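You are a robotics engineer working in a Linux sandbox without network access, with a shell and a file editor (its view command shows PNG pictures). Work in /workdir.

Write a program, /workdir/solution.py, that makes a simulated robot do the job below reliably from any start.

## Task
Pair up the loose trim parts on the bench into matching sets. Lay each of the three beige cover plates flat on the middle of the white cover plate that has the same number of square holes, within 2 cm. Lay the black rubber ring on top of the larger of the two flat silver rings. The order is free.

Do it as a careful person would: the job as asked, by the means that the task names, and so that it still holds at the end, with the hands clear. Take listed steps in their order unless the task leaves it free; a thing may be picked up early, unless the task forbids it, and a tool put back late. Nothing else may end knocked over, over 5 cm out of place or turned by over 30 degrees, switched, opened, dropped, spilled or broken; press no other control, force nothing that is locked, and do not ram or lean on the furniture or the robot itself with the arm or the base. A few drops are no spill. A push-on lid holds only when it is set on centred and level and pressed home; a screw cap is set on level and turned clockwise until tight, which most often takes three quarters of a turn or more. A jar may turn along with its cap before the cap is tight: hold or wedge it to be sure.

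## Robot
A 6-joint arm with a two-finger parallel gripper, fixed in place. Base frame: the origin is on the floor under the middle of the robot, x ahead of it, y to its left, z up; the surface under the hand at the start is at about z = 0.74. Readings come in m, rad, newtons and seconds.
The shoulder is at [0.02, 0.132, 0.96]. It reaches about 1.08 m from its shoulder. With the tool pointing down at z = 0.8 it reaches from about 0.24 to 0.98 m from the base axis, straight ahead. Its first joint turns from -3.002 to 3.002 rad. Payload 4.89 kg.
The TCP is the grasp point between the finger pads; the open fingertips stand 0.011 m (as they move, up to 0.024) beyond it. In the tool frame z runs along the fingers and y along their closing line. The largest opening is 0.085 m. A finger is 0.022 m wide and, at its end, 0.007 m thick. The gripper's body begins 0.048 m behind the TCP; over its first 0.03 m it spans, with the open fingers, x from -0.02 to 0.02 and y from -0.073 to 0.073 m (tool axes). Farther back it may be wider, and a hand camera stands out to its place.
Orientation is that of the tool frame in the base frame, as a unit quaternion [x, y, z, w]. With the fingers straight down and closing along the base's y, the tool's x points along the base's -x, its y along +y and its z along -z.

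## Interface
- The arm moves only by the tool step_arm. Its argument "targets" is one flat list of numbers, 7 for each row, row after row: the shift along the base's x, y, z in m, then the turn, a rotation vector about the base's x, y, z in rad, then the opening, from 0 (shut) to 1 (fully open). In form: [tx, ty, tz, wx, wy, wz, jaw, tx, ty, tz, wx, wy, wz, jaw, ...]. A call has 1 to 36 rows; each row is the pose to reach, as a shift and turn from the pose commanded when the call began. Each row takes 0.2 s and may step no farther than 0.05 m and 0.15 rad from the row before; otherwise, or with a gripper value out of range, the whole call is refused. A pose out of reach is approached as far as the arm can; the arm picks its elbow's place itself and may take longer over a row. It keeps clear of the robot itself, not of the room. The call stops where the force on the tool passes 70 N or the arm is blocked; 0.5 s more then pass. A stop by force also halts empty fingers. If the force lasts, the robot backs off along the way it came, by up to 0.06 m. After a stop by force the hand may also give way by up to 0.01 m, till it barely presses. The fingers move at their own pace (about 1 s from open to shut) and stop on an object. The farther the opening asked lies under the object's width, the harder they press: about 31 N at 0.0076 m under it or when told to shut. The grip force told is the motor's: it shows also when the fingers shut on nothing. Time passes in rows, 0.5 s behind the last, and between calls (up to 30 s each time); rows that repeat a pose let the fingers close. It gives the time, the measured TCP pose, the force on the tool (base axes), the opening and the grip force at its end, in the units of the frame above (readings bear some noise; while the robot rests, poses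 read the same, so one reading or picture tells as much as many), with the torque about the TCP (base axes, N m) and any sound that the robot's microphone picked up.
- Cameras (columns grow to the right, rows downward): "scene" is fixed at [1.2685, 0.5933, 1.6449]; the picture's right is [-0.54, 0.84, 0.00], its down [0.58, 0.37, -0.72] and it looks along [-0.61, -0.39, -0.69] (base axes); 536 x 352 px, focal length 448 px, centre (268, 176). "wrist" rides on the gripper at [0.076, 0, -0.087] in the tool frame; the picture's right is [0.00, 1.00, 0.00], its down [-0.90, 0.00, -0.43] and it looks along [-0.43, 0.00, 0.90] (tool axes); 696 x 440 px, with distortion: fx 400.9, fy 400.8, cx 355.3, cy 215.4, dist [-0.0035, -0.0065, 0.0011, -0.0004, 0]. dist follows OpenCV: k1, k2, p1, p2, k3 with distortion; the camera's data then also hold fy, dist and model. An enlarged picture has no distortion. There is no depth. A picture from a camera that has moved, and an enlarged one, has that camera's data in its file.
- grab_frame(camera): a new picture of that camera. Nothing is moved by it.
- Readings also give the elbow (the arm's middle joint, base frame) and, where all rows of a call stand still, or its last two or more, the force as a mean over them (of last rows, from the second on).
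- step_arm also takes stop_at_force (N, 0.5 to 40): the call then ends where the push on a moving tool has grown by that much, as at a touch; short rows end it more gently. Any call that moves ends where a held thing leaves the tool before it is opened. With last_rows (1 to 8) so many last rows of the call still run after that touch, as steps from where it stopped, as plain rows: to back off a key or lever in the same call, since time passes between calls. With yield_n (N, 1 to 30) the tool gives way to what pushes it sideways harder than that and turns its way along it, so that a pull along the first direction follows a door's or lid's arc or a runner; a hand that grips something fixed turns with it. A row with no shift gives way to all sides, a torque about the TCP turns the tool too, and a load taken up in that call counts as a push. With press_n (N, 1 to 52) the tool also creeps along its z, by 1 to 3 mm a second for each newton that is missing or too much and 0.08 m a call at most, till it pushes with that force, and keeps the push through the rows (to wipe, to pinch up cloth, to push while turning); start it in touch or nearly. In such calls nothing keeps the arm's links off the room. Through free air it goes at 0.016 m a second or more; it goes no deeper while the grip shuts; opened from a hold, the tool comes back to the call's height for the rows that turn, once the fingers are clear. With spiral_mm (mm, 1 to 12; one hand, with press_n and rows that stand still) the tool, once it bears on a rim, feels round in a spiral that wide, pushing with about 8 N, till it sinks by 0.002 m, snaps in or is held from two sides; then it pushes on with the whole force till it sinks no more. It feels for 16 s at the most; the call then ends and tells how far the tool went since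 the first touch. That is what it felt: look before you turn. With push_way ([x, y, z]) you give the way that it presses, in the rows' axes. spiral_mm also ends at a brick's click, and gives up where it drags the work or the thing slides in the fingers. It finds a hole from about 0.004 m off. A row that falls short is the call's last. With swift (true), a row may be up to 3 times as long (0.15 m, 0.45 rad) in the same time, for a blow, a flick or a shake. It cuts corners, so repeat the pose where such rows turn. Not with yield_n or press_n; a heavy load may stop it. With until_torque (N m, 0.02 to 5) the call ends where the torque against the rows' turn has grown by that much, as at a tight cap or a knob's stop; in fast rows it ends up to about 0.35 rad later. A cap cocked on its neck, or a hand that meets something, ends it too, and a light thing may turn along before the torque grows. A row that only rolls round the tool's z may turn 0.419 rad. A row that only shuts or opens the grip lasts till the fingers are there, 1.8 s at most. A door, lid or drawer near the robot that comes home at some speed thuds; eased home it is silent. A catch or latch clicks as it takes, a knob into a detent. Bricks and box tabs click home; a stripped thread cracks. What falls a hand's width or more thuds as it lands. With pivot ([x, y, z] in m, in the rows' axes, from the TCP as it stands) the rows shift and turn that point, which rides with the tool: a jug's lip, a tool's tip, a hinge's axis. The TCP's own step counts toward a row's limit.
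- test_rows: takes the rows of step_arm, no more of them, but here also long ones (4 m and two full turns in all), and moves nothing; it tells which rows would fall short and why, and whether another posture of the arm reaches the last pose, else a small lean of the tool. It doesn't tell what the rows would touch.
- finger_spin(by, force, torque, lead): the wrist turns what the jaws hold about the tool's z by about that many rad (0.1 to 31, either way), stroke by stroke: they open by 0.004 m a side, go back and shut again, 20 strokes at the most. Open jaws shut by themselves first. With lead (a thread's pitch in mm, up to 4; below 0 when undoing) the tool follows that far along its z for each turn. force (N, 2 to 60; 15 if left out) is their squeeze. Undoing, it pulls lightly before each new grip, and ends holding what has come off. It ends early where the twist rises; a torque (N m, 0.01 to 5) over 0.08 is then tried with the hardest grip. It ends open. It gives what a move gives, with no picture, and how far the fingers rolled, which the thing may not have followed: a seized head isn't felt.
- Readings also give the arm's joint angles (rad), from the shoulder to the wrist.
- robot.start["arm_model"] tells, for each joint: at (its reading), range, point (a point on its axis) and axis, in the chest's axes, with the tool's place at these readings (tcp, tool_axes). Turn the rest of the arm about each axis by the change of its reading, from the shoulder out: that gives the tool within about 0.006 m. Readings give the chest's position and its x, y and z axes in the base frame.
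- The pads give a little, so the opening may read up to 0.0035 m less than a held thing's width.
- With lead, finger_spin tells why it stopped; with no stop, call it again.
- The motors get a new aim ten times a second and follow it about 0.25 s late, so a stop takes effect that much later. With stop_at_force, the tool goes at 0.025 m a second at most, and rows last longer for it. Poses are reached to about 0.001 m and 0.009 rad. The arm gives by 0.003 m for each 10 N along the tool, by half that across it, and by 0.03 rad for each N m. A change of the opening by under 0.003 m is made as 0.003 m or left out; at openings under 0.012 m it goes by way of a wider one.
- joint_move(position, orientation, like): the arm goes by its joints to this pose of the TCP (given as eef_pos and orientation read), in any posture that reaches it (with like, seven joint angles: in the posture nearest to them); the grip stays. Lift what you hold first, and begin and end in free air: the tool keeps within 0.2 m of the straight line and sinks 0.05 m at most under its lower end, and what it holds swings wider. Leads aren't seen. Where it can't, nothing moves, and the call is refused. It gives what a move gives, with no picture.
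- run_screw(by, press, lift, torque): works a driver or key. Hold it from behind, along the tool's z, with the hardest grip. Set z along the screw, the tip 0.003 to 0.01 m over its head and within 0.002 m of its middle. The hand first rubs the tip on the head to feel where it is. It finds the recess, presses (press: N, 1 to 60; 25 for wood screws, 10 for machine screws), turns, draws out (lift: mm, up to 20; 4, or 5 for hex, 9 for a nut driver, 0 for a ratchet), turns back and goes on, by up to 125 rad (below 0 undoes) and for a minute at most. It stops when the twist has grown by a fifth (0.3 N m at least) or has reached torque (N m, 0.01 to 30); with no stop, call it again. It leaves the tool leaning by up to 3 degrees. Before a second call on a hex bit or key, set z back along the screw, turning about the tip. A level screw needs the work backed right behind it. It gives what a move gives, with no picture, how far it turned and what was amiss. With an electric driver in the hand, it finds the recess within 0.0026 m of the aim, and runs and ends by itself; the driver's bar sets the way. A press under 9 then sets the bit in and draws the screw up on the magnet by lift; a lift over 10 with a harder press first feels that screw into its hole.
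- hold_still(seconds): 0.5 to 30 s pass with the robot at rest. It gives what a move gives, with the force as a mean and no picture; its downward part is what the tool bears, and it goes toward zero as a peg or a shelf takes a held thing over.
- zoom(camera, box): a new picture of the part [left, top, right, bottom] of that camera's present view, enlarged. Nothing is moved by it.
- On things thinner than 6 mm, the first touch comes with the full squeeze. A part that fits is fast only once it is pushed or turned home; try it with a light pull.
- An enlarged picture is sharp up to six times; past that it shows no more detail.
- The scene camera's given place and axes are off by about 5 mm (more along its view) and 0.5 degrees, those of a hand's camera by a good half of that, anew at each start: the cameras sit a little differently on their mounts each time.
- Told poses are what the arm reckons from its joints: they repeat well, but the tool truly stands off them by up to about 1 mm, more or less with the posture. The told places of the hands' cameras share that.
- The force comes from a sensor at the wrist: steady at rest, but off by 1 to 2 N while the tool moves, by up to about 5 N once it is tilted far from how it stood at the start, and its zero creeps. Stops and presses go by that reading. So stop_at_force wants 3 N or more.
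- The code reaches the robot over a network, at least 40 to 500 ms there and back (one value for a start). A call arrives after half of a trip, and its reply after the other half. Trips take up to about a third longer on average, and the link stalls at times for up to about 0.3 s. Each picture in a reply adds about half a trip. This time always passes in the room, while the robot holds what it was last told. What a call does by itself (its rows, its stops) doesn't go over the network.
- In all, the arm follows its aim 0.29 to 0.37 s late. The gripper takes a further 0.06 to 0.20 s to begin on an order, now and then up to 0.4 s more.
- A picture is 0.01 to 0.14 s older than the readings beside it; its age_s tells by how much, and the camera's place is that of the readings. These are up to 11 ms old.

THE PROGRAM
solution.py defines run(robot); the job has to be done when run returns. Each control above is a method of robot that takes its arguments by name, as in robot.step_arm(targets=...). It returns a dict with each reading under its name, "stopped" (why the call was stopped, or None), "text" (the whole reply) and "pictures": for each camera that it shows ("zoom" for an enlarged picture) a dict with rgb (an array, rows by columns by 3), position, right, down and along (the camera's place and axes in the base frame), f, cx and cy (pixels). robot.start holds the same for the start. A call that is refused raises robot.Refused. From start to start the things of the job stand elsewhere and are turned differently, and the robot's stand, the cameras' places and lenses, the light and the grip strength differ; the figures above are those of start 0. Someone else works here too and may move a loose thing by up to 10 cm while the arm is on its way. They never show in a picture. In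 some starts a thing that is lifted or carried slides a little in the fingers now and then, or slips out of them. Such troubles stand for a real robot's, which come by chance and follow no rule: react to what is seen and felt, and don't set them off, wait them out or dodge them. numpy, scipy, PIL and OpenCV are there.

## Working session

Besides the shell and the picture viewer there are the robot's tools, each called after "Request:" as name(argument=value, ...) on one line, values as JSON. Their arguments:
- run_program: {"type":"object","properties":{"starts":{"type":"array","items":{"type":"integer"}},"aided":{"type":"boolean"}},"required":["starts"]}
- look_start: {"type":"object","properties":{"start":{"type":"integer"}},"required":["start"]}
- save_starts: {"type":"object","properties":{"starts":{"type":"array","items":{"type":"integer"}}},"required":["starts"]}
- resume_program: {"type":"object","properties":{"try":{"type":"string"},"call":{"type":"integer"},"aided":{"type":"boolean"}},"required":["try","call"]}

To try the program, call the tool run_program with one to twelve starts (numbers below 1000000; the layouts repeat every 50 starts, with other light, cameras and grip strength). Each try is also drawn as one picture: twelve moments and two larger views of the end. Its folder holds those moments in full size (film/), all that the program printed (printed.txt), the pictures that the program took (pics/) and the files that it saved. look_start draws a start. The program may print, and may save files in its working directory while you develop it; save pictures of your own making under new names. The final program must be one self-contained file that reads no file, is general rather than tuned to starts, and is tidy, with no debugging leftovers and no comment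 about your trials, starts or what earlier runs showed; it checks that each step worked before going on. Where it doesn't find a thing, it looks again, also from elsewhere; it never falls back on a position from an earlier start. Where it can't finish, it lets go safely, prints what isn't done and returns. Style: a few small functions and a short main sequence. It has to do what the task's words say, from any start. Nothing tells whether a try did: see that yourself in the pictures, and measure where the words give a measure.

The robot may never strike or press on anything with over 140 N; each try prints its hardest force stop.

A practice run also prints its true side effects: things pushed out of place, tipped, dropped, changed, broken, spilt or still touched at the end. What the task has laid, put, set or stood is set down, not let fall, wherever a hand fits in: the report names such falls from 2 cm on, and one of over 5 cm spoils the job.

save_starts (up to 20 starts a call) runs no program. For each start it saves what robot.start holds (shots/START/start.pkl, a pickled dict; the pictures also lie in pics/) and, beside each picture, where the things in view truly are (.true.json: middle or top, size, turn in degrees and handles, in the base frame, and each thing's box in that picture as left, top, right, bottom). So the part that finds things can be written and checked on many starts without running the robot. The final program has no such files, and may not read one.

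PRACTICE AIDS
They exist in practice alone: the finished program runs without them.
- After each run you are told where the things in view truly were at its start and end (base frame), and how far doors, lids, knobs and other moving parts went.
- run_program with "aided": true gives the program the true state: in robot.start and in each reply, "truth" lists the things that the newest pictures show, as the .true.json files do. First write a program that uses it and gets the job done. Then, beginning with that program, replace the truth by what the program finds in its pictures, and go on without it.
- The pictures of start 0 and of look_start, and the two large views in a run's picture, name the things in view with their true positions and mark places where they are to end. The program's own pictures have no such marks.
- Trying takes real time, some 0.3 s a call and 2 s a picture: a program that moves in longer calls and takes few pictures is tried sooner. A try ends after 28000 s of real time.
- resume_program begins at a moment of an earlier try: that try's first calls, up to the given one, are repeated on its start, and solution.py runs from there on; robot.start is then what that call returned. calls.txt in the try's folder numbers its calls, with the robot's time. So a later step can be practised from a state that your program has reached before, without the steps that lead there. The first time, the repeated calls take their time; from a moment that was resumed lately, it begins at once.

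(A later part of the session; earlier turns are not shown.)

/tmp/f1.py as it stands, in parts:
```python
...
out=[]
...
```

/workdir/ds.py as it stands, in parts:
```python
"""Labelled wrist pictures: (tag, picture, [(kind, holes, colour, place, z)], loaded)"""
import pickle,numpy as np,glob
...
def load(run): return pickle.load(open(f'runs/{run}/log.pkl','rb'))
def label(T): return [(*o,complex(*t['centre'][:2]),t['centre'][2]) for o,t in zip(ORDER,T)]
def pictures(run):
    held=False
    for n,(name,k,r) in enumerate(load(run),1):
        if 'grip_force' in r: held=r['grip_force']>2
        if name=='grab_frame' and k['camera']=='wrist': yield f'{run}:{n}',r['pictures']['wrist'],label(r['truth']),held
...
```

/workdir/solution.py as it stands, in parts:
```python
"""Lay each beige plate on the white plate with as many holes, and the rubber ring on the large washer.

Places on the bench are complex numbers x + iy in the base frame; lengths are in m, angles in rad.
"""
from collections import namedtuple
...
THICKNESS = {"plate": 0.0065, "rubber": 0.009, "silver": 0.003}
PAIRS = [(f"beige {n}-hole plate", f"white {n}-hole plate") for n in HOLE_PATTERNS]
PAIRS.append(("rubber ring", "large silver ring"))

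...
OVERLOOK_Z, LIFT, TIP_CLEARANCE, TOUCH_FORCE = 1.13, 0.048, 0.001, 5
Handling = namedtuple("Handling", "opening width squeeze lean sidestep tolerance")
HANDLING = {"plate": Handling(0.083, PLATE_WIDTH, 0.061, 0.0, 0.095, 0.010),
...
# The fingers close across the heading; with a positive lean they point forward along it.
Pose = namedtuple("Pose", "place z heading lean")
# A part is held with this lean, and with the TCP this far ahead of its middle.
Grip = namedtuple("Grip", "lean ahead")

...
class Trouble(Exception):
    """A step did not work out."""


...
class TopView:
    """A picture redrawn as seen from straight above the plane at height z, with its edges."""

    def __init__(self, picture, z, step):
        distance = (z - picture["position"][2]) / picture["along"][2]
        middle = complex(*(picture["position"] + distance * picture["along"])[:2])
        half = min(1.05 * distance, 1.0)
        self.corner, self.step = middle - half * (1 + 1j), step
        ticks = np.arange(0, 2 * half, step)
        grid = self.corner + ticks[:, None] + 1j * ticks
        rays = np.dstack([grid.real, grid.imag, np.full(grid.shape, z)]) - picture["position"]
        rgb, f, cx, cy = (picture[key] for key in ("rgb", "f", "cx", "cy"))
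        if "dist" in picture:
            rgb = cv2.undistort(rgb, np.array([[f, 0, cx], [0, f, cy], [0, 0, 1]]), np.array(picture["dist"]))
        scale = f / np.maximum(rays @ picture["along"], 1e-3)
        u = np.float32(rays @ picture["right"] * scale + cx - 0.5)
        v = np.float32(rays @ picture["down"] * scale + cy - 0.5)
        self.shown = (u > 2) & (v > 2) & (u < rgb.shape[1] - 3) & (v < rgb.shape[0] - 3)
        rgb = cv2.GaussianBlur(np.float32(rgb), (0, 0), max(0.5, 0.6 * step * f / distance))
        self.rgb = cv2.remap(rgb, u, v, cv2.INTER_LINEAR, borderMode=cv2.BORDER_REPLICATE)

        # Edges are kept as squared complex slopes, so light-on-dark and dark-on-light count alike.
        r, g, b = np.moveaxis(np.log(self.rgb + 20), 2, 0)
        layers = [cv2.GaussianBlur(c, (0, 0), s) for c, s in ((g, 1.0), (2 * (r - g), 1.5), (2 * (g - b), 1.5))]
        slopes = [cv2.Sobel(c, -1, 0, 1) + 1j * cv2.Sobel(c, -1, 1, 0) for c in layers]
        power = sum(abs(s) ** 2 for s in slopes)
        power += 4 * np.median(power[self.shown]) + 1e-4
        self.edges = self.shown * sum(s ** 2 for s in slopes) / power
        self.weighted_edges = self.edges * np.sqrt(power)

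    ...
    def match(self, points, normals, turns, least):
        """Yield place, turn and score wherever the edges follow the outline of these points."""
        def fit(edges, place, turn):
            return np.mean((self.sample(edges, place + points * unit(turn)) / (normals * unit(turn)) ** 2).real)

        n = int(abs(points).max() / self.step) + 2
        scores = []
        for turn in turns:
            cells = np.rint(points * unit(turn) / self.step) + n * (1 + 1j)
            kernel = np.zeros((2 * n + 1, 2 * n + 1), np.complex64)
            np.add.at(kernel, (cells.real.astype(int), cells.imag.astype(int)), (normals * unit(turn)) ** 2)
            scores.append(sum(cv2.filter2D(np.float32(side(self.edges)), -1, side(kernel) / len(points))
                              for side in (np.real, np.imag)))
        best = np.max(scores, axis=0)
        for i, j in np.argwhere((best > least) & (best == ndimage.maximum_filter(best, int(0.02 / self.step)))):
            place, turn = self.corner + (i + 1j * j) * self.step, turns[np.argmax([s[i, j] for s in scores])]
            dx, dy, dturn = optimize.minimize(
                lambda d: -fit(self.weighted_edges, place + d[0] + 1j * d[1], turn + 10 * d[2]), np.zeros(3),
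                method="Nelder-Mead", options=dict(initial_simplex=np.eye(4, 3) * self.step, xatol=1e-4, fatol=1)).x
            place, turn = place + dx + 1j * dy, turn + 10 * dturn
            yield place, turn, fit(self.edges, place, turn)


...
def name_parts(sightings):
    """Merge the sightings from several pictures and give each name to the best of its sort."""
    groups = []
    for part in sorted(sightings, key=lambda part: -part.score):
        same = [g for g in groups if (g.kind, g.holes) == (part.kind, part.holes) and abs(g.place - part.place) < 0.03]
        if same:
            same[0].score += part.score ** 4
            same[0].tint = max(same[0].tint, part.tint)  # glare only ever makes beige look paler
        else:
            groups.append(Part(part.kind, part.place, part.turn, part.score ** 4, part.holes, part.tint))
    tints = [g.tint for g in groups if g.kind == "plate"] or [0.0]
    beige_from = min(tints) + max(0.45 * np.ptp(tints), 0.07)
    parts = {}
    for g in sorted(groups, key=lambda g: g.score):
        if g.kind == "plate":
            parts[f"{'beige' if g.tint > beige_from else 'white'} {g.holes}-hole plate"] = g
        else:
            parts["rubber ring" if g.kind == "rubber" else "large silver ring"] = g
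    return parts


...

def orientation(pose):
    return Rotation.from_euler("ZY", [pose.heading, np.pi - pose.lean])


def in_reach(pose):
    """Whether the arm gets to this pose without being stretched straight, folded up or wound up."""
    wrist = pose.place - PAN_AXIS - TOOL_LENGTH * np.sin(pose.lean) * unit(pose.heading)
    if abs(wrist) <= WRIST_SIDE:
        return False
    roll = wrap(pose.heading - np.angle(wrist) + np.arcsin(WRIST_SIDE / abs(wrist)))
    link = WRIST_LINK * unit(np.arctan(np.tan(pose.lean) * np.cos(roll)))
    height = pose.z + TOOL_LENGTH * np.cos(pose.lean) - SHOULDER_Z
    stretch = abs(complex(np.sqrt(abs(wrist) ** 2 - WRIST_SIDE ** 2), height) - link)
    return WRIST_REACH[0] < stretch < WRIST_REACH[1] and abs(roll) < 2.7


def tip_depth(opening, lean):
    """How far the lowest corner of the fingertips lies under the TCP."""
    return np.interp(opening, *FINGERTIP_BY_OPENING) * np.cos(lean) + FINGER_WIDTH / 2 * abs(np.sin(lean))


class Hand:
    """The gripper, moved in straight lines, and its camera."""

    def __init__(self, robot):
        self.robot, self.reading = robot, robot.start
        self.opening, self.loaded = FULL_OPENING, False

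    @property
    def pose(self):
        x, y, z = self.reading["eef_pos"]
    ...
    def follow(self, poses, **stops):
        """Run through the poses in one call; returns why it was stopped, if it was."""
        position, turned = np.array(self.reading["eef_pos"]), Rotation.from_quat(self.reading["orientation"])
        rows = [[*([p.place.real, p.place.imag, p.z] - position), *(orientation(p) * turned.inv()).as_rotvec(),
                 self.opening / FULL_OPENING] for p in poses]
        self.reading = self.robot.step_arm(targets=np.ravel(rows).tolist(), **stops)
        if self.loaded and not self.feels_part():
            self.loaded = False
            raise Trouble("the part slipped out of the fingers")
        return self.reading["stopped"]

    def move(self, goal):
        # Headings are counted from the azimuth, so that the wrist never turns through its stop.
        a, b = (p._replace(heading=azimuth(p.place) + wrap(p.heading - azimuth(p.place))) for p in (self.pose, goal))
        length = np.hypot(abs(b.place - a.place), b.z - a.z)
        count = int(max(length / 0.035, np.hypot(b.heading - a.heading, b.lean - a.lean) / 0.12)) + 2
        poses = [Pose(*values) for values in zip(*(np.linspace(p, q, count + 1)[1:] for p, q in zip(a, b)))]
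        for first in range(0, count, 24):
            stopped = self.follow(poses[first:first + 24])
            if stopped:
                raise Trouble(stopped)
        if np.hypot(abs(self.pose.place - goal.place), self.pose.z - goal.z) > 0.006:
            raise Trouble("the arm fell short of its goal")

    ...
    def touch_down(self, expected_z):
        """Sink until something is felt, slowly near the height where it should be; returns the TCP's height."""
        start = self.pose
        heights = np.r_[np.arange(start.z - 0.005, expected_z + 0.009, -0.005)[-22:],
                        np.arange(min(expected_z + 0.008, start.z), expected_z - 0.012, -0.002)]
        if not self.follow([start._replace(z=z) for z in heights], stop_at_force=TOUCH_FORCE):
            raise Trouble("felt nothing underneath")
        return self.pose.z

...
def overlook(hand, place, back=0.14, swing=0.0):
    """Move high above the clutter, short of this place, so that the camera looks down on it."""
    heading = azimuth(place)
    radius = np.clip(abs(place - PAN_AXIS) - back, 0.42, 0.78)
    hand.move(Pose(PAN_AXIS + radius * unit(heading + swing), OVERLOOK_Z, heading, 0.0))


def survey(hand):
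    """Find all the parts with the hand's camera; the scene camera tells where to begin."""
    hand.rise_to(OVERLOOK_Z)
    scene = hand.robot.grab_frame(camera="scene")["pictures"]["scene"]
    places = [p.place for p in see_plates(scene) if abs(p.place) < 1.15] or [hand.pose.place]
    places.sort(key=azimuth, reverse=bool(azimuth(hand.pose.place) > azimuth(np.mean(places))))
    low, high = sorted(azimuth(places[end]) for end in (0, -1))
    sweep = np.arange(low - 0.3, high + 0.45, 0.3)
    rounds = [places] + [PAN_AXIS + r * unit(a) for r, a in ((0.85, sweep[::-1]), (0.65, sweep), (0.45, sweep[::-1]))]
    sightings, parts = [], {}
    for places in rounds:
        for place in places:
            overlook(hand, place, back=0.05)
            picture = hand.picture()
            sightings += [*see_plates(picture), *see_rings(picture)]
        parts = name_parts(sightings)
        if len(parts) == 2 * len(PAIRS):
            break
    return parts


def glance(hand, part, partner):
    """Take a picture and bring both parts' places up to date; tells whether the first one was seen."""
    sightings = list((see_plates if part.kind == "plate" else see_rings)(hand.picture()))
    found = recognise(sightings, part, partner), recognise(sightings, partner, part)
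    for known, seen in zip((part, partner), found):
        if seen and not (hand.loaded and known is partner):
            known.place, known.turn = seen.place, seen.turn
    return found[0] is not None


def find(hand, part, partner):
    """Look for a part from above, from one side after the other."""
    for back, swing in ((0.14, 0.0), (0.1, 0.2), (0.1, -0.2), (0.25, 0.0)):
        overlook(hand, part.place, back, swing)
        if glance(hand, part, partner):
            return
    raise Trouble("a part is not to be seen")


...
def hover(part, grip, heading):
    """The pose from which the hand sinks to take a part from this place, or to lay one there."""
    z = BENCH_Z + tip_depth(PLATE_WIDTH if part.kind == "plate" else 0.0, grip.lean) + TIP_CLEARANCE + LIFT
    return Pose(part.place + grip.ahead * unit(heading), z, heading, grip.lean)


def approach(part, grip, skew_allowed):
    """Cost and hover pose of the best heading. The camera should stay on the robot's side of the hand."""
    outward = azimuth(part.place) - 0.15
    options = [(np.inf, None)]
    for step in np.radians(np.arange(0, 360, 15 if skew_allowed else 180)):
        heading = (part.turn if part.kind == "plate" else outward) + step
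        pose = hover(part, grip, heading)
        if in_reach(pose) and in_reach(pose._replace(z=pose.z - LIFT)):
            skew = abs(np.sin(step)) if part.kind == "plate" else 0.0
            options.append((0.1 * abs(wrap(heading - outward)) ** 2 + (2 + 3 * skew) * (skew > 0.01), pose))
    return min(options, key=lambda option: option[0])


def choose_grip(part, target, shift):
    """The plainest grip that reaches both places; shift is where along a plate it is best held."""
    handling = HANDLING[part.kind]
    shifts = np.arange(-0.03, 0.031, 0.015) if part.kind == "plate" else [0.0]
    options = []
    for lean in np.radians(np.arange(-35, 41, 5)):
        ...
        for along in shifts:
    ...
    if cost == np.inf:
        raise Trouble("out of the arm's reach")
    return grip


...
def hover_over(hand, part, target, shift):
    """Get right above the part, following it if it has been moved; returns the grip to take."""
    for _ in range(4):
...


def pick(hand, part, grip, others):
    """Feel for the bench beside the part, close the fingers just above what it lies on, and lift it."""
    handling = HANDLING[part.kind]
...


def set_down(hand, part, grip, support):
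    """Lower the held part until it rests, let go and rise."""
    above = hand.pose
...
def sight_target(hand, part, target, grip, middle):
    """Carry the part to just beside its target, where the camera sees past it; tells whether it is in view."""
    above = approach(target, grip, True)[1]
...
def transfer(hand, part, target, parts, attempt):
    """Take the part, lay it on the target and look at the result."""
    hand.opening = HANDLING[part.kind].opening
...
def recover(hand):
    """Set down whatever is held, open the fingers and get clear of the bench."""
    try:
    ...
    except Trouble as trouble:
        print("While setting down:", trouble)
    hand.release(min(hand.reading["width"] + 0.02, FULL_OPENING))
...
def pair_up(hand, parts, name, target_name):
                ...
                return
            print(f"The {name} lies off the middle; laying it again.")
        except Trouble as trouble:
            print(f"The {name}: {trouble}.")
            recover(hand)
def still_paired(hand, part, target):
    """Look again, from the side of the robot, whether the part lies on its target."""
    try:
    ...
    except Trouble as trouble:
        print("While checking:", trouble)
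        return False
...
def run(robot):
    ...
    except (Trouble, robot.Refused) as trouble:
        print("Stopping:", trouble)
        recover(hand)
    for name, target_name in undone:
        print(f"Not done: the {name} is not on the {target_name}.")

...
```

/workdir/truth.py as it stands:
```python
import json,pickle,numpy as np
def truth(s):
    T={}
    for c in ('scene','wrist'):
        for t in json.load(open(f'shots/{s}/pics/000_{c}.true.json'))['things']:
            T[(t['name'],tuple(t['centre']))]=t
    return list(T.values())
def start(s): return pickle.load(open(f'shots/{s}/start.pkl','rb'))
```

View /tmp/a.png

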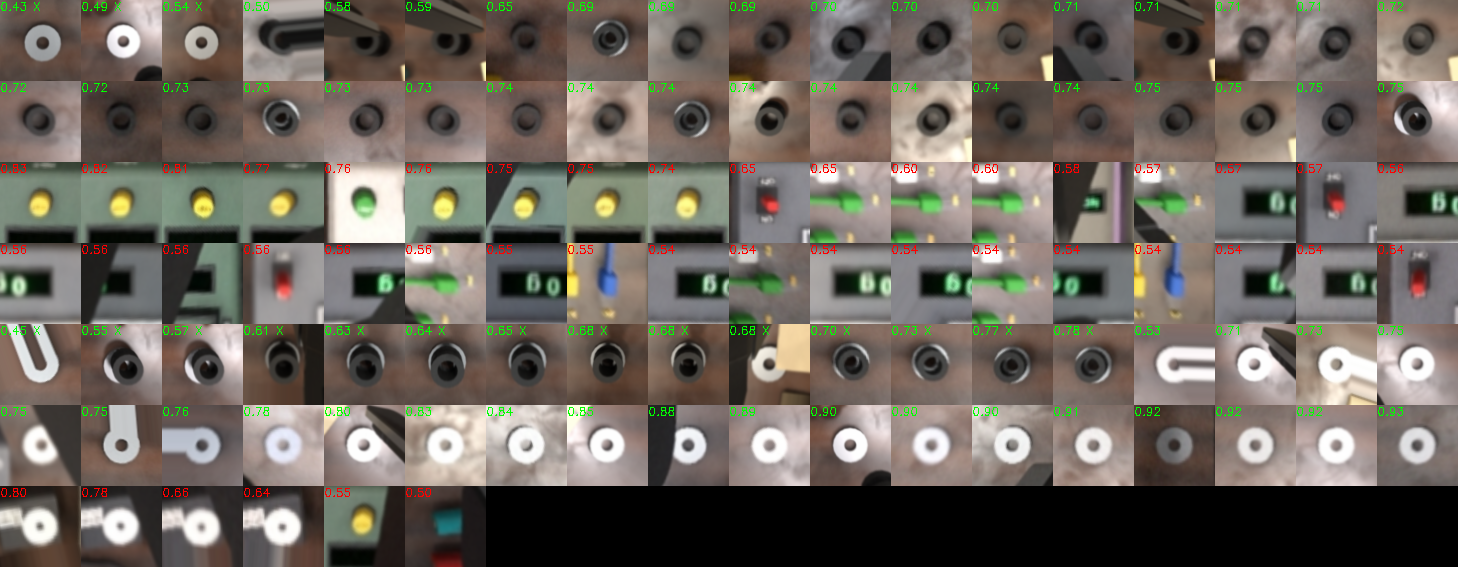

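```bash
cd /workdir && cp main.py main_v1.py && cat > main.py <<'E'
"""Lay each beige plate on the white plate with as many holes, and the rubber ring on the large washer.

Places on the bench are complex numbers x + iy in the base frame; lengths are in m, angles in rad.
"""
from collections import namedtuple
from dataclasses import dataclass

import cv2
import numpy as np
from scipy import ndimage, optimize
from scipy.spatial.transform import Rotation

# The bench and the parts.
BENCH_Z = 0.74
PLATE_LENGTH, PLATE_WIDTH, HOLE_PITCH = 0.114, 0.070, 0.0265
HOLE_PATTERNS = {1: [0, 0, 1, 0, 0], 2: [0, 1, 0, 1, 0], 3: [1, 0, 1, 0, 1]}
RING_RADII = {"rubber": (0.015, 0.009), "silver": (0.018, 0.0065)}
THICKNESS = {"plate": 0.0065, "rubber": 0.009, "silver": 0.003}
PAIRS = [(f"beige {n}-hole plate", f"white {n}-hole plate") for n in HOLE_PATTERNS]
PAIRS.append(("rubber ring", "large silver ring"))

# The robot.
PAN_AXIS, SHOULDER_Z, FARTHEST = 0.06 + 0j, 0.96, 1.12
TOOL_LENGTH, WRIST_LINK, WRIST_SIDE = 0.242, 0.1, 0.134
WRIST_REACH = (0.28, 0.805)
FULL_OPENING, FINGER_WIDTH = 0.085, 0.022
FINGERTIP_BY_OPENING = ([0.029, 0.043, 0.070, 0.076, 0.085], [0.0234, 0.0221, 0.0161, 0.0142, 0.0106])

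# How the parts are handled.
OVERLOOK_Z, LIFT, TIP_CLEARANCE, TOUCH_FORCE, ATTEMPTS = 1.13, 0.048, 0.001, 5, 10
Handling = namedtuple("Handling", "opening width squeeze lean sidestep tolerance")
HANDLING = {"plate": Handling(0.078, PLATE_WIDTH, 0.061, 0.0, 0.095, 0.010),
            "rubber": Handling(0.046, 0.030, 0.024, np.radians(25), 0.0, 0.005)}

# The fingers close across the heading; with a positive lean they point forward along it.
Pose = namedtuple("Pose", "place z heading lean")
# A part is held with this lean, and with the TCP this far ahead of its middle.
Grip = namedtuple("Grip", "lean ahead")


@dataclass
class Part:
    kind: str
    place: complex
    turn: float
    score: float
    holes: int = 0
    tint: float = 0.0   # how much warmer than white it looks
    floor: float = 0.0  # height of what it lies on
    misses: int = 0     # how often the fingers failed to get it
    hidden: bool = False  # it cannot be seen past a held part


class Trouble(Exception):
    """A step did not work out."""


def unit(angle):
    return np.exp(1j * angle)


def wrap(angle):
    return np.angle(unit(angle))


# ---------------------------------------------------------------- seeing

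def camera_axes(picture):
    return np.array([picture["right"], picture["down"], picture["along"]])


def remounted(picture, mount):
    """The picture with its camera shifted (mount[:3]) and turned (mount[3:]) in the camera's own axes."""
    axes = camera_axes(picture)
    right, down, along = Rotation.from_rotvec(mount[3:]).as_matrix() @ axes
    return dict(picture, position=picture["position"] + mount[:3] @ axes, right=right, down=down, along=along)


def ray_hit(picture, ray, z):
    """Where a ray, given in the camera's axes, meets the plane at height z."""
    way = ray @ camera_axes(picture)
    return complex(*(picture["position"] + way * (z - picture["position"][2]) / way[2])[:2])


class TopView:
    """A picture redrawn as seen from straight above the plane at height z, with its edges."""

    def __init__(self, picture, z, step):
        distance = (z - picture["position"][2]) / picture["along"][2]
        half = min(1.05 * distance, 1.0)
        self.corner, self.step = ray_hit(picture, np.array([0, 0, 1]), z) - half * (1 + 1j), step
        ticks = np.arange(0, 2 * half, step)
        grid = self.corner + ticks[:, None] + 1j * ticks
        rays = np.dstack([grid.real, grid.imag, np.full(grid.shape, z)]) - picture["position"]
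        rgb, f, cx, cy = (picture[key] for key in ("rgb", "f", "cx", "cy"))
        if "dist" in picture:
            rgb = cv2.undistort(rgb, np.array([[f, 0, cx], [0, f, cy], [0, 0, 1]]), np.array(picture["dist"]))
        scale = f / np.maximum(rays @ picture["along"], 1e-3)
        u = np.float32(rays @ picture["right"] * scale + cx - 0.5)
        v = np.float32(rays @ picture["down"] * scale + cy - 0.5)
        shown = (u > 2) & (v > 2) & (u < rgb.shape[1] - 3) & (v < rgb.shape[0] - 3)
        rgb = cv2.GaussianBlur(np.float32(rgb), (0, 0), max(0.5, 0.6 * step * f / distance))
        self.rgb = cv2.remap(rgb, u, v, cv2.INTER_LINEAR, borderMode=cv2.BORDER_REPLICATE)

        # Edges are kept as squared complex slopes, so light-on-dark and dark-on-light count alike.
        r, g, b = np.moveaxis(np.log(self.rgb + 20), 2, 0)
        layers = [cv2.GaussianBlur(c, (0, 0), s) for c, s in ((g, 1.0), (2 * (r - g), 1.5), (2 * (g - b), 1.5))]
        slopes = [cv2.Sobel(c, -1, 0, 1) + 1j * cv2.Sobel(c, -1, 1, 0) for c in layers]
        power = sum(abs(s) ** 2 for s in slopes)
        power += 4 * np.median(power[shown]) + 1e-4
        self.edges = shown * sum(s ** 2 for s in slopes) / power
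        self.weighted_edges = self.edges * np.sqrt(power)

    def sample(self, layer, points):
        cells = (points - self.corner) / self.step
        return ndimage.map_coordinates(layer, [cells.real, cells.imag], order=1)

    def colours(self, points):
        return np.stack([self.sample(self.rgb[..., c], points) for c in range(3)], axis=-1) + 20

    def edge_fit(self, edges, points, normals):
        return np.mean((self.sample(edges, points) / normals ** 2).real)

    def match(self, points, normals, turns, least):
        """Yield place, turn and score wherever the edges follow the outline of these points."""
        def fit(edges, place, turn):
            return self.edge_fit(edges, place + points * unit(turn), normals * unit(turn))

        n = int(abs(points).max() / self.step) + 2
        scores = []
        for turn in turns:
            cells = np.rint(points * unit(turn) / self.step) + n * (1 + 1j)
            kernel = np.zeros((2 * n + 1, 2 * n + 1), np.complex64)
            np.add.at(kernel, (cells.real.astype(int), cells.imag.astype(int)), (normals * unit(turn)) ** 2)
            scores.append(sum(cv2.filter2D(np.float32(side(self.edges)), -1, side(kernel) / len(points))
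                              for side in (np.real, np.imag)))
        best = np.max(scores, axis=0)
        for i, j in np.argwhere((best > least) & (best == ndimage.maximum_filter(best, int(0.02 / self.step)))):
            place, turn = self.corner + (i + 1j * j) * self.step, turns[np.argmax([s[i, j] for s in scores])]
            if abs(place - PAN_AXIS) < FARTHEST:
                dx, dy, dturn = optimize.minimize(
                    lambda d: -fit(self.weighted_edges, place + d[0] + 1j * d[1], turn + 10 * d[2]), np.zeros(3),
                    method="Nelder-Mead", options=dict(initial_simplex=np.eye(4, 3) * self.step, xatol=1e-4, fatol=1)).x
                place, turn = place + dx + 1j * dy, turn + 10 * dturn
                yield place, turn, fit(self.edges, place, turn)


def patch(half_length, half_width):
    return (np.linspace(-half_length, half_length, 9)[:, None] + 1j * np.linspace(-half_width, half_width, 13)).ravel()


def circle(radius):
    return radius * unit(np.linspace(0, 2 * np.pi, int(radius * 4000), endpoint=False))


def see_plates(picture, floor=0.0):
    """Rectangles of a plate's size with a pale, even face and one of the hole patterns."""
    view = TopView(picture, BENCH_Z + floor + 0.7 * THICKNESS["plate"], 0.002)
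    side = np.linspace(-0.48, 0.48, 56) * PLATE_LENGTH + 0.5j * PLATE_WIDTH
    end = np.linspace(-0.48j, 0.48j, 34) * PLATE_WIDTH + 0.5 * PLATE_LENGTH
    outline = np.r_[side, end, -side, -end]
    normals = np.tile(np.r_[np.full(len(side), 1j), np.ones(len(end))], 2)
    strip = patch(0.42 * PLATE_LENGTH, 0.1 * PLATE_WIDTH) + 0.3j * PLATE_WIDTH
    for place, turn, score in view.match(outline, normals, np.radians(np.arange(0, 180, 5)), 0.45):
        face = view.colours(place + np.r_[strip, -strip] * unit(turn))
        colour = np.median(face, axis=0)
        if colour[0] < 175 or colour.max() > 1.6 * colour.min() or np.percentile(abs(face[:, 0] / colour[0] - 1), 75) > 0.15:
            continue
        bands = [place + (patch(0.003, 0.011) + k * HOLE_PITCH / 2) * unit(turn) for k in range(-2, 3)]
        hole_sides = np.array([abs(view.edge_fit(view.weighted_edges, band, 1j * unit(turn))) for band in bands])
        tint = np.percentile(np.log(face[:, 0] / face[:, 2]), 75)
        for holes, pattern in HOLE_PATTERNS.items():
            is_hole = np.array(pattern, bool)
            if hole_sides[is_hole].min() > 1.5 * hole_sides[~is_hole].max() + 0.05:
                yield Part("plate", place, turn, score, holes, tint)


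def see_rings(picture, floor=0.0):
    """Black or silver rings of the right sizes, with nothing gaudy in or round them."""
    for kind, (outer, inner) in RING_RADII.items():
        view = TopView(picture, BENCH_Z + floor + 0.7 * THICKNESS[kind], 0.001)
        outline = np.r_[circle(outer), circle(inner)]
        for place, _, score in view.match(outline, outline / abs(outline), [0.0], 0.6):
            hole, wall, around = (np.median(view.colours(place + circle(radius)), axis=0)
                                  for radius in (inner / 2, (outer + inner) / 2, outer + 0.011))
            plain = all(c[1] < 1.08 * c[0] and c.max() < 1.7 * c.min() for c in (hole, around))
            grey = wall.max() < 1.3 * wall.min()
            shade = wall[0] < min(0.93 * around[0], 170) if kind == "rubber" else wall[2] > 1.1 * around[2]
            if plain and grey and shade:
                yield Part(kind, place, 0.0, score)


def name_parts(sightings):
    """Merge the sightings from several pictures and give each name to the best of its sort."""
    groups = []
    for part in sorted(sightings, key=lambda part: -part.score):
        same = [g for g in groups if (g.kind, g.holes) == (part.kind, part.holes) and abs(g.place - part.place) < 0.03]
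        if same:
            same[0].score += part.score ** 4
            same[0].tint = max(same[0].tint, part.tint)  # glare only ever makes beige look paler
        else:
            groups.append(Part(part.kind, part.place, part.turn, part.score ** 4, part.holes, part.tint))
    tints = [g.tint for g in groups if g.kind == "plate"] or [0.0]
    beige_from = min(tints) + max(0.45 * np.ptp(tints), 0.07)
    parts = {}
    for g in sorted(groups, key=lambda g: g.score):
        if g.kind == "plate":
            parts[f"{'beige' if g.tint > beige_from else 'white'} {g.holes}-hole plate"] = g
        else:
            parts["rubber ring" if g.kind == "rubber" else "large silver ring"] = g
    return parts


def recognise(sightings, part, partner):
    """The sighting of this part, if any. Twin plates are told apart by tint, in doubt by where they were."""
    def is_part(seen):
        if (seen.kind, seen.holes) != (part.kind, part.holes) or abs(seen.place - part.place) > 0.3:
            return False
        if partner.kind != part.kind:
            return True
        white, beige = sorted((part, partner), key=lambda plate: plate.tint)
        warmth = (seen.tint - white.tint) / (beige.tint - white.tint)
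        nearer_beige = abs(seen.place - beige.place) < abs(seen.place - white.place) + 0.005
        return (warmth > (0.2 if nearer_beige else 0.45)) == (part is beige)

    return max(filter(is_part, sightings), key=lambda seen: seen.score - abs(seen.place - part.place), default=None)


def fit_mount(pictures, plate):
    """The change of the camera's mount that puts the plate at one place in all pictures, and the misfit left."""
    z, mount = BENCH_Z + 0.7 * THICKNESS["plate"], np.zeros(6)
    likely = np.array([0.004] * 3 + [0.006] * 3)
    for _ in range(2):
        rays = []
        for picture in pictures:
            corrected = remounted(picture, mount)
            rays += [(picture, camera_axes(corrected) @ ([seen.place.real, seen.place.imag, z] - corrected["position"]))
                     for seen in see_plates(corrected) if abs(seen.place - plate.place) < 0.035 and seen.score > 0.6]
        if len(rays) < len(pictures) - 1:
            return mount, np.inf

        def scatter(mount):
            places = np.array([ray_hit(remounted(picture, mount), ray, z) for picture, ray in rays])
            return places - places.mean()

        mount = optimize.least_squares(lambda m: np.r_[scatter(m).view(float) / 0.0005, m / likely], mount).x
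    return mount, abs(scatter(mount)).max()


# ---------------------------------------------------------------- moving

def azimuth(place):
    return np.angle(place - PAN_AXIS)


def orientation(pose):
    return Rotation.from_euler("ZY", [pose.heading, np.pi - pose.lean])


def in_reach(pose):
    """Whether the arm gets to this pose without being stretched straight, folded up or wound up."""
    wrist = pose.place - PAN_AXIS - TOOL_LENGTH * np.sin(pose.lean) * unit(pose.heading)
    if abs(wrist) <= WRIST_SIDE:
        return False
    roll = wrap(pose.heading - np.angle(wrist) + np.arcsin(WRIST_SIDE / abs(wrist)))
    link = WRIST_LINK * unit(np.arctan(np.tan(pose.lean) * np.cos(roll)))
    height = pose.z + TOOL_LENGTH * np.cos(pose.lean) - SHOULDER_Z
    stretch = abs(complex(np.sqrt(abs(wrist) ** 2 - WRIST_SIDE ** 2), height) - link)
    return WRIST_REACH[0] < stretch < WRIST_REACH[1] and abs(roll) < 2.7


def tip_depth(opening, lean):
    """How far the lowest corner of the fingertips lies under the TCP."""
    return np.interp(opening, *FINGERTIP_BY_OPENING) * np.cos(lean) + FINGER_WIDTH / 2 * abs(np.sin(lean))


class Hand:
    """The gripper, moved in straight lines, and its camera."""

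    def __init__(self, robot):
        self.robot, self.reading = robot, robot.start
        self.opening, self.held, self.mount = FULL_OPENING, None, np.zeros(6)

    @property
    def pose(self):
        x, y, z = self.reading["eef_pos"]
        _, across, along = Rotation.from_quat(self.reading["orientation"]).as_matrix().T
        heading = np.arctan2(-across[0], across[1])
        return Pose(complex(x, y), z, heading, np.arctan2((complex(*along[:2]) / unit(heading)).real, -along[2]))

    def follow(self, poses, **stops):
        """Run through the poses in one call; returns why it was stopped, if it was."""
        position, turned = np.array(self.reading["eef_pos"]), Rotation.from_quat(self.reading["orientation"])
        rows = [[*([p.place.real, p.place.imag, p.z] - position), *(orientation(p) * turned.inv()).as_rotvec(),
                 self.opening / FULL_OPENING] for p in poses]
        self.reading = self.robot.step_arm(targets=np.ravel(rows).tolist(), **stops)
        if self.held:
            self.held.place, self.held.floor = self.pose.place, 0.0
            if not self.feels_part():
                self.held = None
                raise Trouble("it slipped out of the fingers")
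        return self.reading["stopped"]

    def move(self, goal):
        # Headings are counted from the azimuth, so that the wrist never turns through its stop.
        a, b = (p._replace(heading=azimuth(p.place) + wrap(p.heading - azimuth(p.place))) for p in (self.pose, goal))
        length = np.hypot(abs(b.place - a.place), b.z - a.z)
        count = int(max(length / 0.035, np.hypot(b.heading - a.heading, b.lean - a.lean) / 0.12)) + 2
        poses = [Pose(*values) for values in zip(*(np.linspace(p, q, count + 1)[1:] for p, q in zip(a, b)))]
        for first in range(0, count, 24):
            stopped = self.follow(poses[first:first + 24])
            if stopped:
                raise Trouble(stopped)
        if np.hypot(abs(self.pose.place - goal.place), self.pose.z - goal.z) > 0.006:
            raise Trouble("the arm fell short of its goal")

    def rise_to(self, z):
        self.move(self.pose._replace(z=z))

    def touch_down(self, expected_z):
        """Sink until something is felt, slowly near the height where it should be; returns how much higher it is."""
        start = self.pose
        heights = np.r_[np.arange(start.z - 0.005, expected_z + 0.009, -0.005)[-22:],
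                        np.arange(min(expected_z + 0.008, start.z), expected_z - 0.012, -0.002)]
        if not self.follow([start._replace(z=z) for z in heights], stop_at_force=TOUCH_FORCE):
            raise Trouble("felt nothing underneath")
        return self.pose.z - expected_z

    def set_opening(self, opening):
        self.opening = opening
        self.follow([self.pose] * 3)

    def feels_part(self):
        return self.reading["grip_force"] > 2 and self.reading["width"] > self.opening + 0.0007

    def release(self, opening):
        self.held = None
        self.set_opening(opening)

    def picture(self):
        return self.robot.grab_frame(camera="wrist")["pictures"]["wrist"]


# ---------------------------------------------------------------- looking for the parts

def overlook(hand, place, back=0.14, swing=0.0):
    """Move high above the clutter, short of this place, so that the camera looks down on it."""
    heading = azimuth(place)
    radius = np.clip(abs(place - PAN_AXIS) - back, 0.42, 0.78)
    hand.move(Pose(PAN_AXIS + radius * unit(heading + swing), OVERLOOK_Z, heading, 0.0))


def survey(hand):
    """Find all the parts with the hand's camera; the scene camera tells where to begin."""
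    hand.rise_to(OVERLOOK_Z)
    scene = hand.robot.grab_frame(camera="scene")["pictures"]["scene"]
    places = [plate.place for plate in see_plates(scene)] or [hand.pose.place]
    places.sort(key=azimuth, reverse=bool(azimuth(hand.pose.place) > azimuth(np.mean(places))))
    low, high = sorted(azimuth(places[end]) for end in (0, -1))
    sweep = np.arange(low - 0.3, high + 0.45, 0.3)
    rounds = [places] + [PAN_AXIS + r * unit(a) for r, a in ((0.85, sweep[::-1]), (0.65, sweep), (0.45, sweep[::-1]))]
    sightings, parts = [], {}
    for places in rounds:
        for place in places:
            overlook(hand, place, back=0.05)
            picture = hand.picture()
            sightings += [*see_plates(picture), *see_rings(picture)]
        parts = name_parts(sightings)
        if len(parts) == 2 * len(PAIRS):
            break
    return parts


def calibrate(hand, parts):
    """Find how the camera truly sits on the hand, by looking at a plate near the robot from several sides."""
    plates = [part for part in parts.values() if part.kind == "plate"]
    for plate in sorted(plates, key=lambda plate: abs(abs(plate.place - PAN_AXIS) - 0.45))[:3]:
        pictures = []
        for height, aside, swing in ((0.28, 0, -1.4), (0.09, -0.08, -1.4), (0.09, -0.09, 0), (0.09, 0.09, 0),
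                                     (0.09, 0.08, 1.4), (0.28, 0, 1.4)):
            heading = azimuth(plate.place) + swing
            pose = Pose(plate.place + 1j * aside * unit(heading), BENCH_Z + height, heading, 0.0)
            if in_reach(pose):
                hand.move(pose)
                pictures.append(hand.picture())
        mount, misfit = fit_mount(pictures, plate) if len(pictures) > 3 else (None, np.inf)
        if misfit < 0.002:
            hand.mount = mount
            return


def glance(hand, part, partner):
    """Take a picture and bring both parts' places up to date; tells whether the first one was seen."""
    see = see_plates if part.kind == "plate" else see_rings
    sightings = list(see(remounted(hand.picture(), hand.mount), part.floor))
    found = recognise(sightings, part, partner), recognise(sightings, partner, part)
    for known, seen in zip((part, partner), found):
        if seen and known is not hand.held:
            known.place, known.turn = seen.place, seen.turn
    return found[0] is not None


def find(hand, part, partner):
    """Look for a part from above, from one side after the other."""
    for back, swing in ((0.14, 0.0), (0.1, 0.2), (0.1, -0.2), (0.25, 0.0)):
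        overlook(hand, part.place, back, swing)
        if glance(hand, part, partner):
            return
    raise Trouble("not to be seen")


# ---------------------------------------------------------------- handling the parts

def hover(part, grip, heading):
    """The pose from which the hand sinks to take a part from this place, or to lay one there."""
    z = BENCH_Z + tip_depth(PLATE_WIDTH if part.kind == "plate" else 0.0, grip.lean) + TIP_CLEARANCE + LIFT
    return Pose(part.place + grip.ahead * unit(heading), z, heading, grip.lean)


def approach(part, grip, skew_allowed):
    """Cost and hover pose of the best heading. The camera should stay on the robot's side of the hand."""
    outward = azimuth(part.place) - 0.15
    if part.kind != "plate":
        outward += (0.0, -0.7, 0.7)[part.misses % 3]
    options = [(np.inf, None)]
    for step in np.radians(np.arange(0, 360, 15 if skew_allowed or part.kind != "plate" else 180)):
        heading = (part.turn if part.kind == "plate" else outward) + step
        pose = hover(part, grip, heading)
        if in_reach(pose) and in_reach(pose._replace(z=pose.z - LIFT)):
            skew = abs(np.sin(step)) if part.kind == "plate" else 0.0
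            options.append((0.1 * abs(wrap(heading - outward)) ** 2 + (2 + 3 * skew) * (skew > 0.01), pose))
    return min(options, key=lambda option: option[0])


def choose_grip(part, target):
    """The plainest grip that reaches both places; after a miss, a plate is taken nearer to one end."""
    handling = HANDLING[part.kind]
    shifts = np.arange(-0.03, 0.031, 0.015) if part.kind == "plate" else [0.0]
    wanted = (0.0, -0.03, 0.03)[part.misses % 3]
    options = []
    for lean in np.radians(np.arange(-35, 41, 5)):
        pads = np.interp(handling.width, *FINGERTIP_BY_OPENING) * np.sin(lean) - 0.3 * FINGER_WIDTH * np.sign(lean)
        for shift in shifts:
            grip = Grip(lean, shift - pads)
            cost = 6 * abs(lean - handling.lean) + 1000 * (shift - wanted) ** 2
            options.append((cost + approach(part, grip, False)[0] + approach(target, grip, True)[0], grip))
    cost, grip = min(options, key=lambda option: option[0])
    if cost == np.inf:
        raise Trouble("out of the arm's reach")
    return grip


def floor_under(part, parts):
    """The height of whatever lies under the middle of the part."""
    def is_under(other):
        offset = (part.place - other.place) / unit(other.turn)
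        if other.kind == "plate":
            return abs(offset.real) < PLATE_LENGTH / 2 and abs(offset.imag) < PLATE_WIDTH / 2
        return other.kind == "silver" and abs(offset) < RING_RADII["silver"][0] + 0.007

    return max((o.floor + THICKNESS[o.kind] for o in parts.values() if o is not part and is_under(o)), default=0.0)


def hover_over(hand, part, target):
    """Get right above the part, following it if it has been moved; returns the grip to take."""
    for _ in range(4):
        aimed_at = part.place, part.turn
        hand.move(approach(part, choose_grip(part, target), False)[1])
        if not glance(hand, part, target):
            find(hand, part, target)
        if abs(part.place - aimed_at[0]) < 0.015 and abs(np.sin(part.turn - aimed_at[1])) < 0.1:
            grip = choose_grip(part, target)
            hand.move(approach(part, grip, False)[1])
            return grip
    raise Trouble("it does not stay in its place")


def pick(hand, part, grip):
    """Feel for the bench beside the part, close the fingers just above what it lies on, and lift it."""
    handling, above = HANDLING[part.kind], hand.pose
    higher = hand.touch_down(BENCH_Z + part.floor + tip_depth(hand.reading["width"], grip.lean))
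    if higher < 0.6 * THICKNESS[part.kind]:
        floor = part.floor + (max(higher, 0.0) if part.floor else higher)
        hand.rise_to(BENCH_Z + floor + TIP_CLEARANCE + tip_depth(handling.width, grip.lean))
        hand.set_opening(handling.squeeze)
    if not hand.feels_part() or hand.reading["width"] > handling.width + 0.003:
        part.misses += 1
        raise Trouble("the fingers did not get round it")
    hand.held = part
    hand.move(above)


def set_down(hand, part, grip, floor):
    """Lower the held part until it rests, let go and rise."""
    above = hand.pose
    higher = hand.touch_down(above.z - LIFT + floor)
    part.place, part.turn, part.floor = above.place - grip.ahead * unit(above.heading), above.heading, floor
    hand.release(HANDLING[part.kind].opening)
    hand.move(above)
    if higher < -0.004:
        raise Trouble("there was nothing under it")


def sight_target(hand, part, target, grip, middle):
    """Carry the part to just beside its target, where the camera sees past it; tells whether it is in view."""
    above = approach(target, grip, True)[1]
    sidestep = HANDLING[part.kind].sidestep * 1j * unit(above.heading)
    for place in sorted({above.place + sidestep, above.place - sidestep}, key=lambda place: abs(place - middle)):
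        if in_reach(above._replace(place=place)):
            hand.move(above._replace(place=place))
            return glance(hand, target, part)
    return False


def transfer(hand, part, target, parts):
    """Take the part, lay it on the target and look at the result."""
    hand.opening = HANDLING[part.kind].opening
    part.floor = floor_under(part, parts)
    grip = hover_over(hand, part, target)
    part.floor = floor = floor_under(part, parts)
    pick(hand, part, grip)
    source, expected = hand.pose, target.place
    in_view = sight_target(hand, part, target, grip, np.mean([p.place for p in parts.values()]))
    above = approach(target, grip, True)[1]
    if above is None or not (in_view or target.hidden):
        hand.move(source)
        set_down(hand, part, grip, floor)
        find(hand, target, part)
        target.hidden = abs(target.place - expected) < 0.015
        raise Trouble("put back to look for its target")
    hand.move(above)
    set_down(hand, part, grip, THICKNESS[target.kind])
    if not glance(hand, part, target):
        find(hand, part, target)


def is_paired(part, target):
    return abs(part.place - target.place) < HANDLING[part.kind].tolerance


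def recover(hand):
    """Set down whatever is held, open the fingers and get clear of the bench."""
    try:
        if hand.held:
            hand.touch_down(BENCH_Z + tip_depth(hand.reading["width"], hand.pose.lean))
    except Trouble as trouble:
        print("While setting down:", trouble)
    hand.release(min(max(hand.opening, hand.reading["width"] + 0.008 * hand.feels_part()), FULL_OPENING))
    hand.follow([hand.pose._replace(z=max(hand.pose.z, min(hand.pose.z + 0.045, BENCH_Z + 0.075)))] * 2)


def pair_up(hand, parts, name, target_name):
    part, target = parts[name], parts[target_name]
    for attempt in range(ATTEMPTS):
        try:
            if attempt:
                find(hand, part, target)
            transfer(hand, part, target, parts)
            if is_paired(part, target):
                return
            print(f"The {name} lies off the middle; laying it again.")
        except Trouble as trouble:
            print(f"The {name}: {trouble}.")
            recover(hand)


def still_paired(hand, part, target):
    """Look again, from the side of the robot, whether the part lies on its target."""
    try:
        hand.opening = FULL_OPENING
        hand.move(approach(part, choose_grip(part, part), True)[1])
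        if not glance(hand, part, target):
            find(hand, part, target)
    except Trouble as trouble:
        print("While checking:", trouble)
        return False
    return is_paired(part, target)


def run(robot):
    hand = Hand(robot)
    undone = list(PAIRS)
    try:
        parts = survey(hand)
        calibrate(hand, parts)
        pairs = [pair for pair in PAIRS if all(name in parts for name in pair)]
        for _ in range(3):
            for pair in pairs:
                if pair in undone:
                    pair_up(hand, parts, *pair)
            undone = [pair for pair in PAIRS if pair not in pairs or not still_paired(hand, *map(parts.get, pair))]
            if not undone:
                break
        overlook(hand, hand.pose.place, back=0.25)
    except (Trouble, robot.Refused) as trouble:
        print("Stopping:", trouble)
        recover(hand)
    for name, target_name in undone:
        print(f"Not done: the {name} is not on the {target_name}.")
E
cat > shim.py <<'E'


# ---- practice logging
import pickle as _pk
_run, _T, _print = run, [], print
def print(*a):
    _T.append(' '.join(map(str, a)))
class _Spy:
    def __init__(s, robot):
        s._r, s.start, s.Refused, s.log = robot, robot.start, robot.Refused, []
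    def __getattr__(s, name):
        def call(**k):
            r = getattr(s._r, name)(**k)
            s.log.append((name, {a: b for a, b in k.items() if a != 'targets'}, r))
            if name == 'step_arm':
                print(f"  [{len(s.log)}] t={r['time']} {np.round(r['eef_pos'],4)} w={r['width']} g={r['grip_force']} F={r['force']} {(r['stopped'] or '')[:70]}")
            return r
        return call
_glance = glance
def glance(hand, part, partner):
    ok = _glance(hand, part, partner)
    print(f"  [{len(hand.robot.log)}] glance {part.kind}{part.holes} {ok} {np.round(part.place,4)} {np.degrees(part.turn):.1f} partner {np.round(partner.place,4)}")
    hand.robot.log[-1][1].update(glance=(part.kind, part.holes, part.tint > partner.tint, ok, part.place, part.floor, bool(hand.held)), mount=hand.mount)
    return ok
_survey = survey
def survey(hand):
    p = _survey(hand)
    for k, v in sorted(p.items()): print('  survey', k, np.round(v.place, 3), round(np.degrees(v.turn)), round(v.score, 2), round(v.tint, 2))
    return p
_fm = fit_mount
def fit_mount(*a):
    m, e = _fm(*a); print('  mount', len(a[0]), np.round(m[:3] * 1000, 1), np.round(np.degrees(m[3:]), 2), round(e * 1000, 2)); return m, e
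_pick = pick
def pick(hand, part, grip, *a):
    print(f'  grip lean {np.degrees(grip.lean):.0f} ahead {grip.ahead:.3f} floor {part.floor}'); return _pick(hand, part, grip, *a)
def run(robot):
    spy = _Spy(robot)
    try: _run(spy)
    finally:
        _pk.dump(spy.log, open('log.pkl', 'wb')); open('trace.txt', 'w').write('\n'.join(_T) + '\n')
E
cat > rep.py <<'E'
"""rep.py NNN [starts]: one-paragraph report per try of an aided batch"""
import sys,glob,re,collections
from ds import *
for d in sorted(glob.glob(f'runs/{sys.argv[1]}_start*'),key=lambda d:int(d.split('start')[-1])):
    run=d[5:]
    if sys.argv[2:] and run.split('start')[1] not in sys.argv[2:]: continue
    try: L=load(run)
    except Exception as e: print(run,'no log');continue
    tr=open(d+'/trace.txt').read().splitlines()
    msgs=collections.Counter(l for l in tr if not l.startswith('  '))
    print(f"== {run} calls {len(L)} t={[r['time'] for n,k,r in L if 'time' in r][-1]:.0f}",[l.split(None,1)[1] for l in tr if l.startswith('  mount')],'parts',sum(l.startswith('  survey') for l in tr))
    for m,c in msgs.items(): print('    ',c,'x',m[:150])
    G=[(n,k['glance'],r) for n,(name,k,r) in enumerate(L,1) if 'glance' in k]
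    if 'truth' not in L[-1][2] or not L[-1][2]['truth']:
        print('     missed glances',[n for n,g,r in G if not g[3]]);continue
    T=label(L[-1][2]['truth'])
    print('     end mm',[round(abs(T[i][3]-T[i+1][3])*1000,1) for i in(2,0,4,6)],'z',[T[i][4] for i in(2,0,4,6)],'tilt',[L[-1][2]['truth'][i]['tilt'] for i in(2,0,4,6)],end=' ')
    errs=[]
    for n,g,r in G:
        t=[t for t in label(r['truth']) if t[:2]==g[:2] and (g[0]!='plate' or (t[2]=='beige')==g[2])][0]
        if g[3]: errs.append((round(abs(t[3]-g[4])*1000,1),n))
    print('glance err med',np.median([e for e,n in errs]),'worst',sorted(errs)[-2:],'missed',[(n,'H'*g[6]) if g[6] else n for n,g,r in G if not g[3]])
    prev=None
    for n,(name,k,r) in enumerate(L,1):
        T=label(r['truth'])
        if 'eef_pos' in r: e=r['eef_pos']
        if prev:
            for a,b in zip(prev,T):
                if abs(a[3]-b[3])>.004 and a[4]<.756 and b[4]<.76 and not(r.get('grip_force',0)>2 and abs(b[3]-complex(*e[:2]))<.05): print('     moved',n,name,a[:3],np.round(a[3],3),np.round(b[3],3),'hand',np.round(pe,2),np.round(e,2))
        prev=T;pe=e if 'e' in dir() else None
E
cat main.py shim.py > solution.py && python - <<'E'
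from main import *
from truth import *
for s in range(36):
    S=list(see_plates(start(s)['pictures']['scene']));T=truth(s)
    err=lambda p:min(abs(complex(*t['centre'][:2])-p.place) for t in T if t['name']=='wall plate')
    print(s,sum(err(p)<.04 for p in S),[np.round(p.place,2) for p in S if err(p)>.04] or '',end='; ')
E
```

```text
0 6 ; 1 6 ; 2 5 ; 3 6 ; 4 7 ; 5 5 ; 6 6 ; 7 6 ; 8 6 ; 9 6 ; 10 5 ; 11 6 ; 12 6 ; 13 6 ; 14 3 ; 15 7 ; 16 7 ; 17 6 ; 18 3 [np.complex128(0.65-0.47j)]; 19 6 ; 20 5 ; 21 6 ; 22 7 ; 23 6 ; 24 5 ; 25 7 ; 26 6 ; 27 6 ; 28 5 ; 29 6 ; 30 5 ; 31 5 ; 32 5 ; 33 6 ; 34 6 ; 35 6 ; 
```

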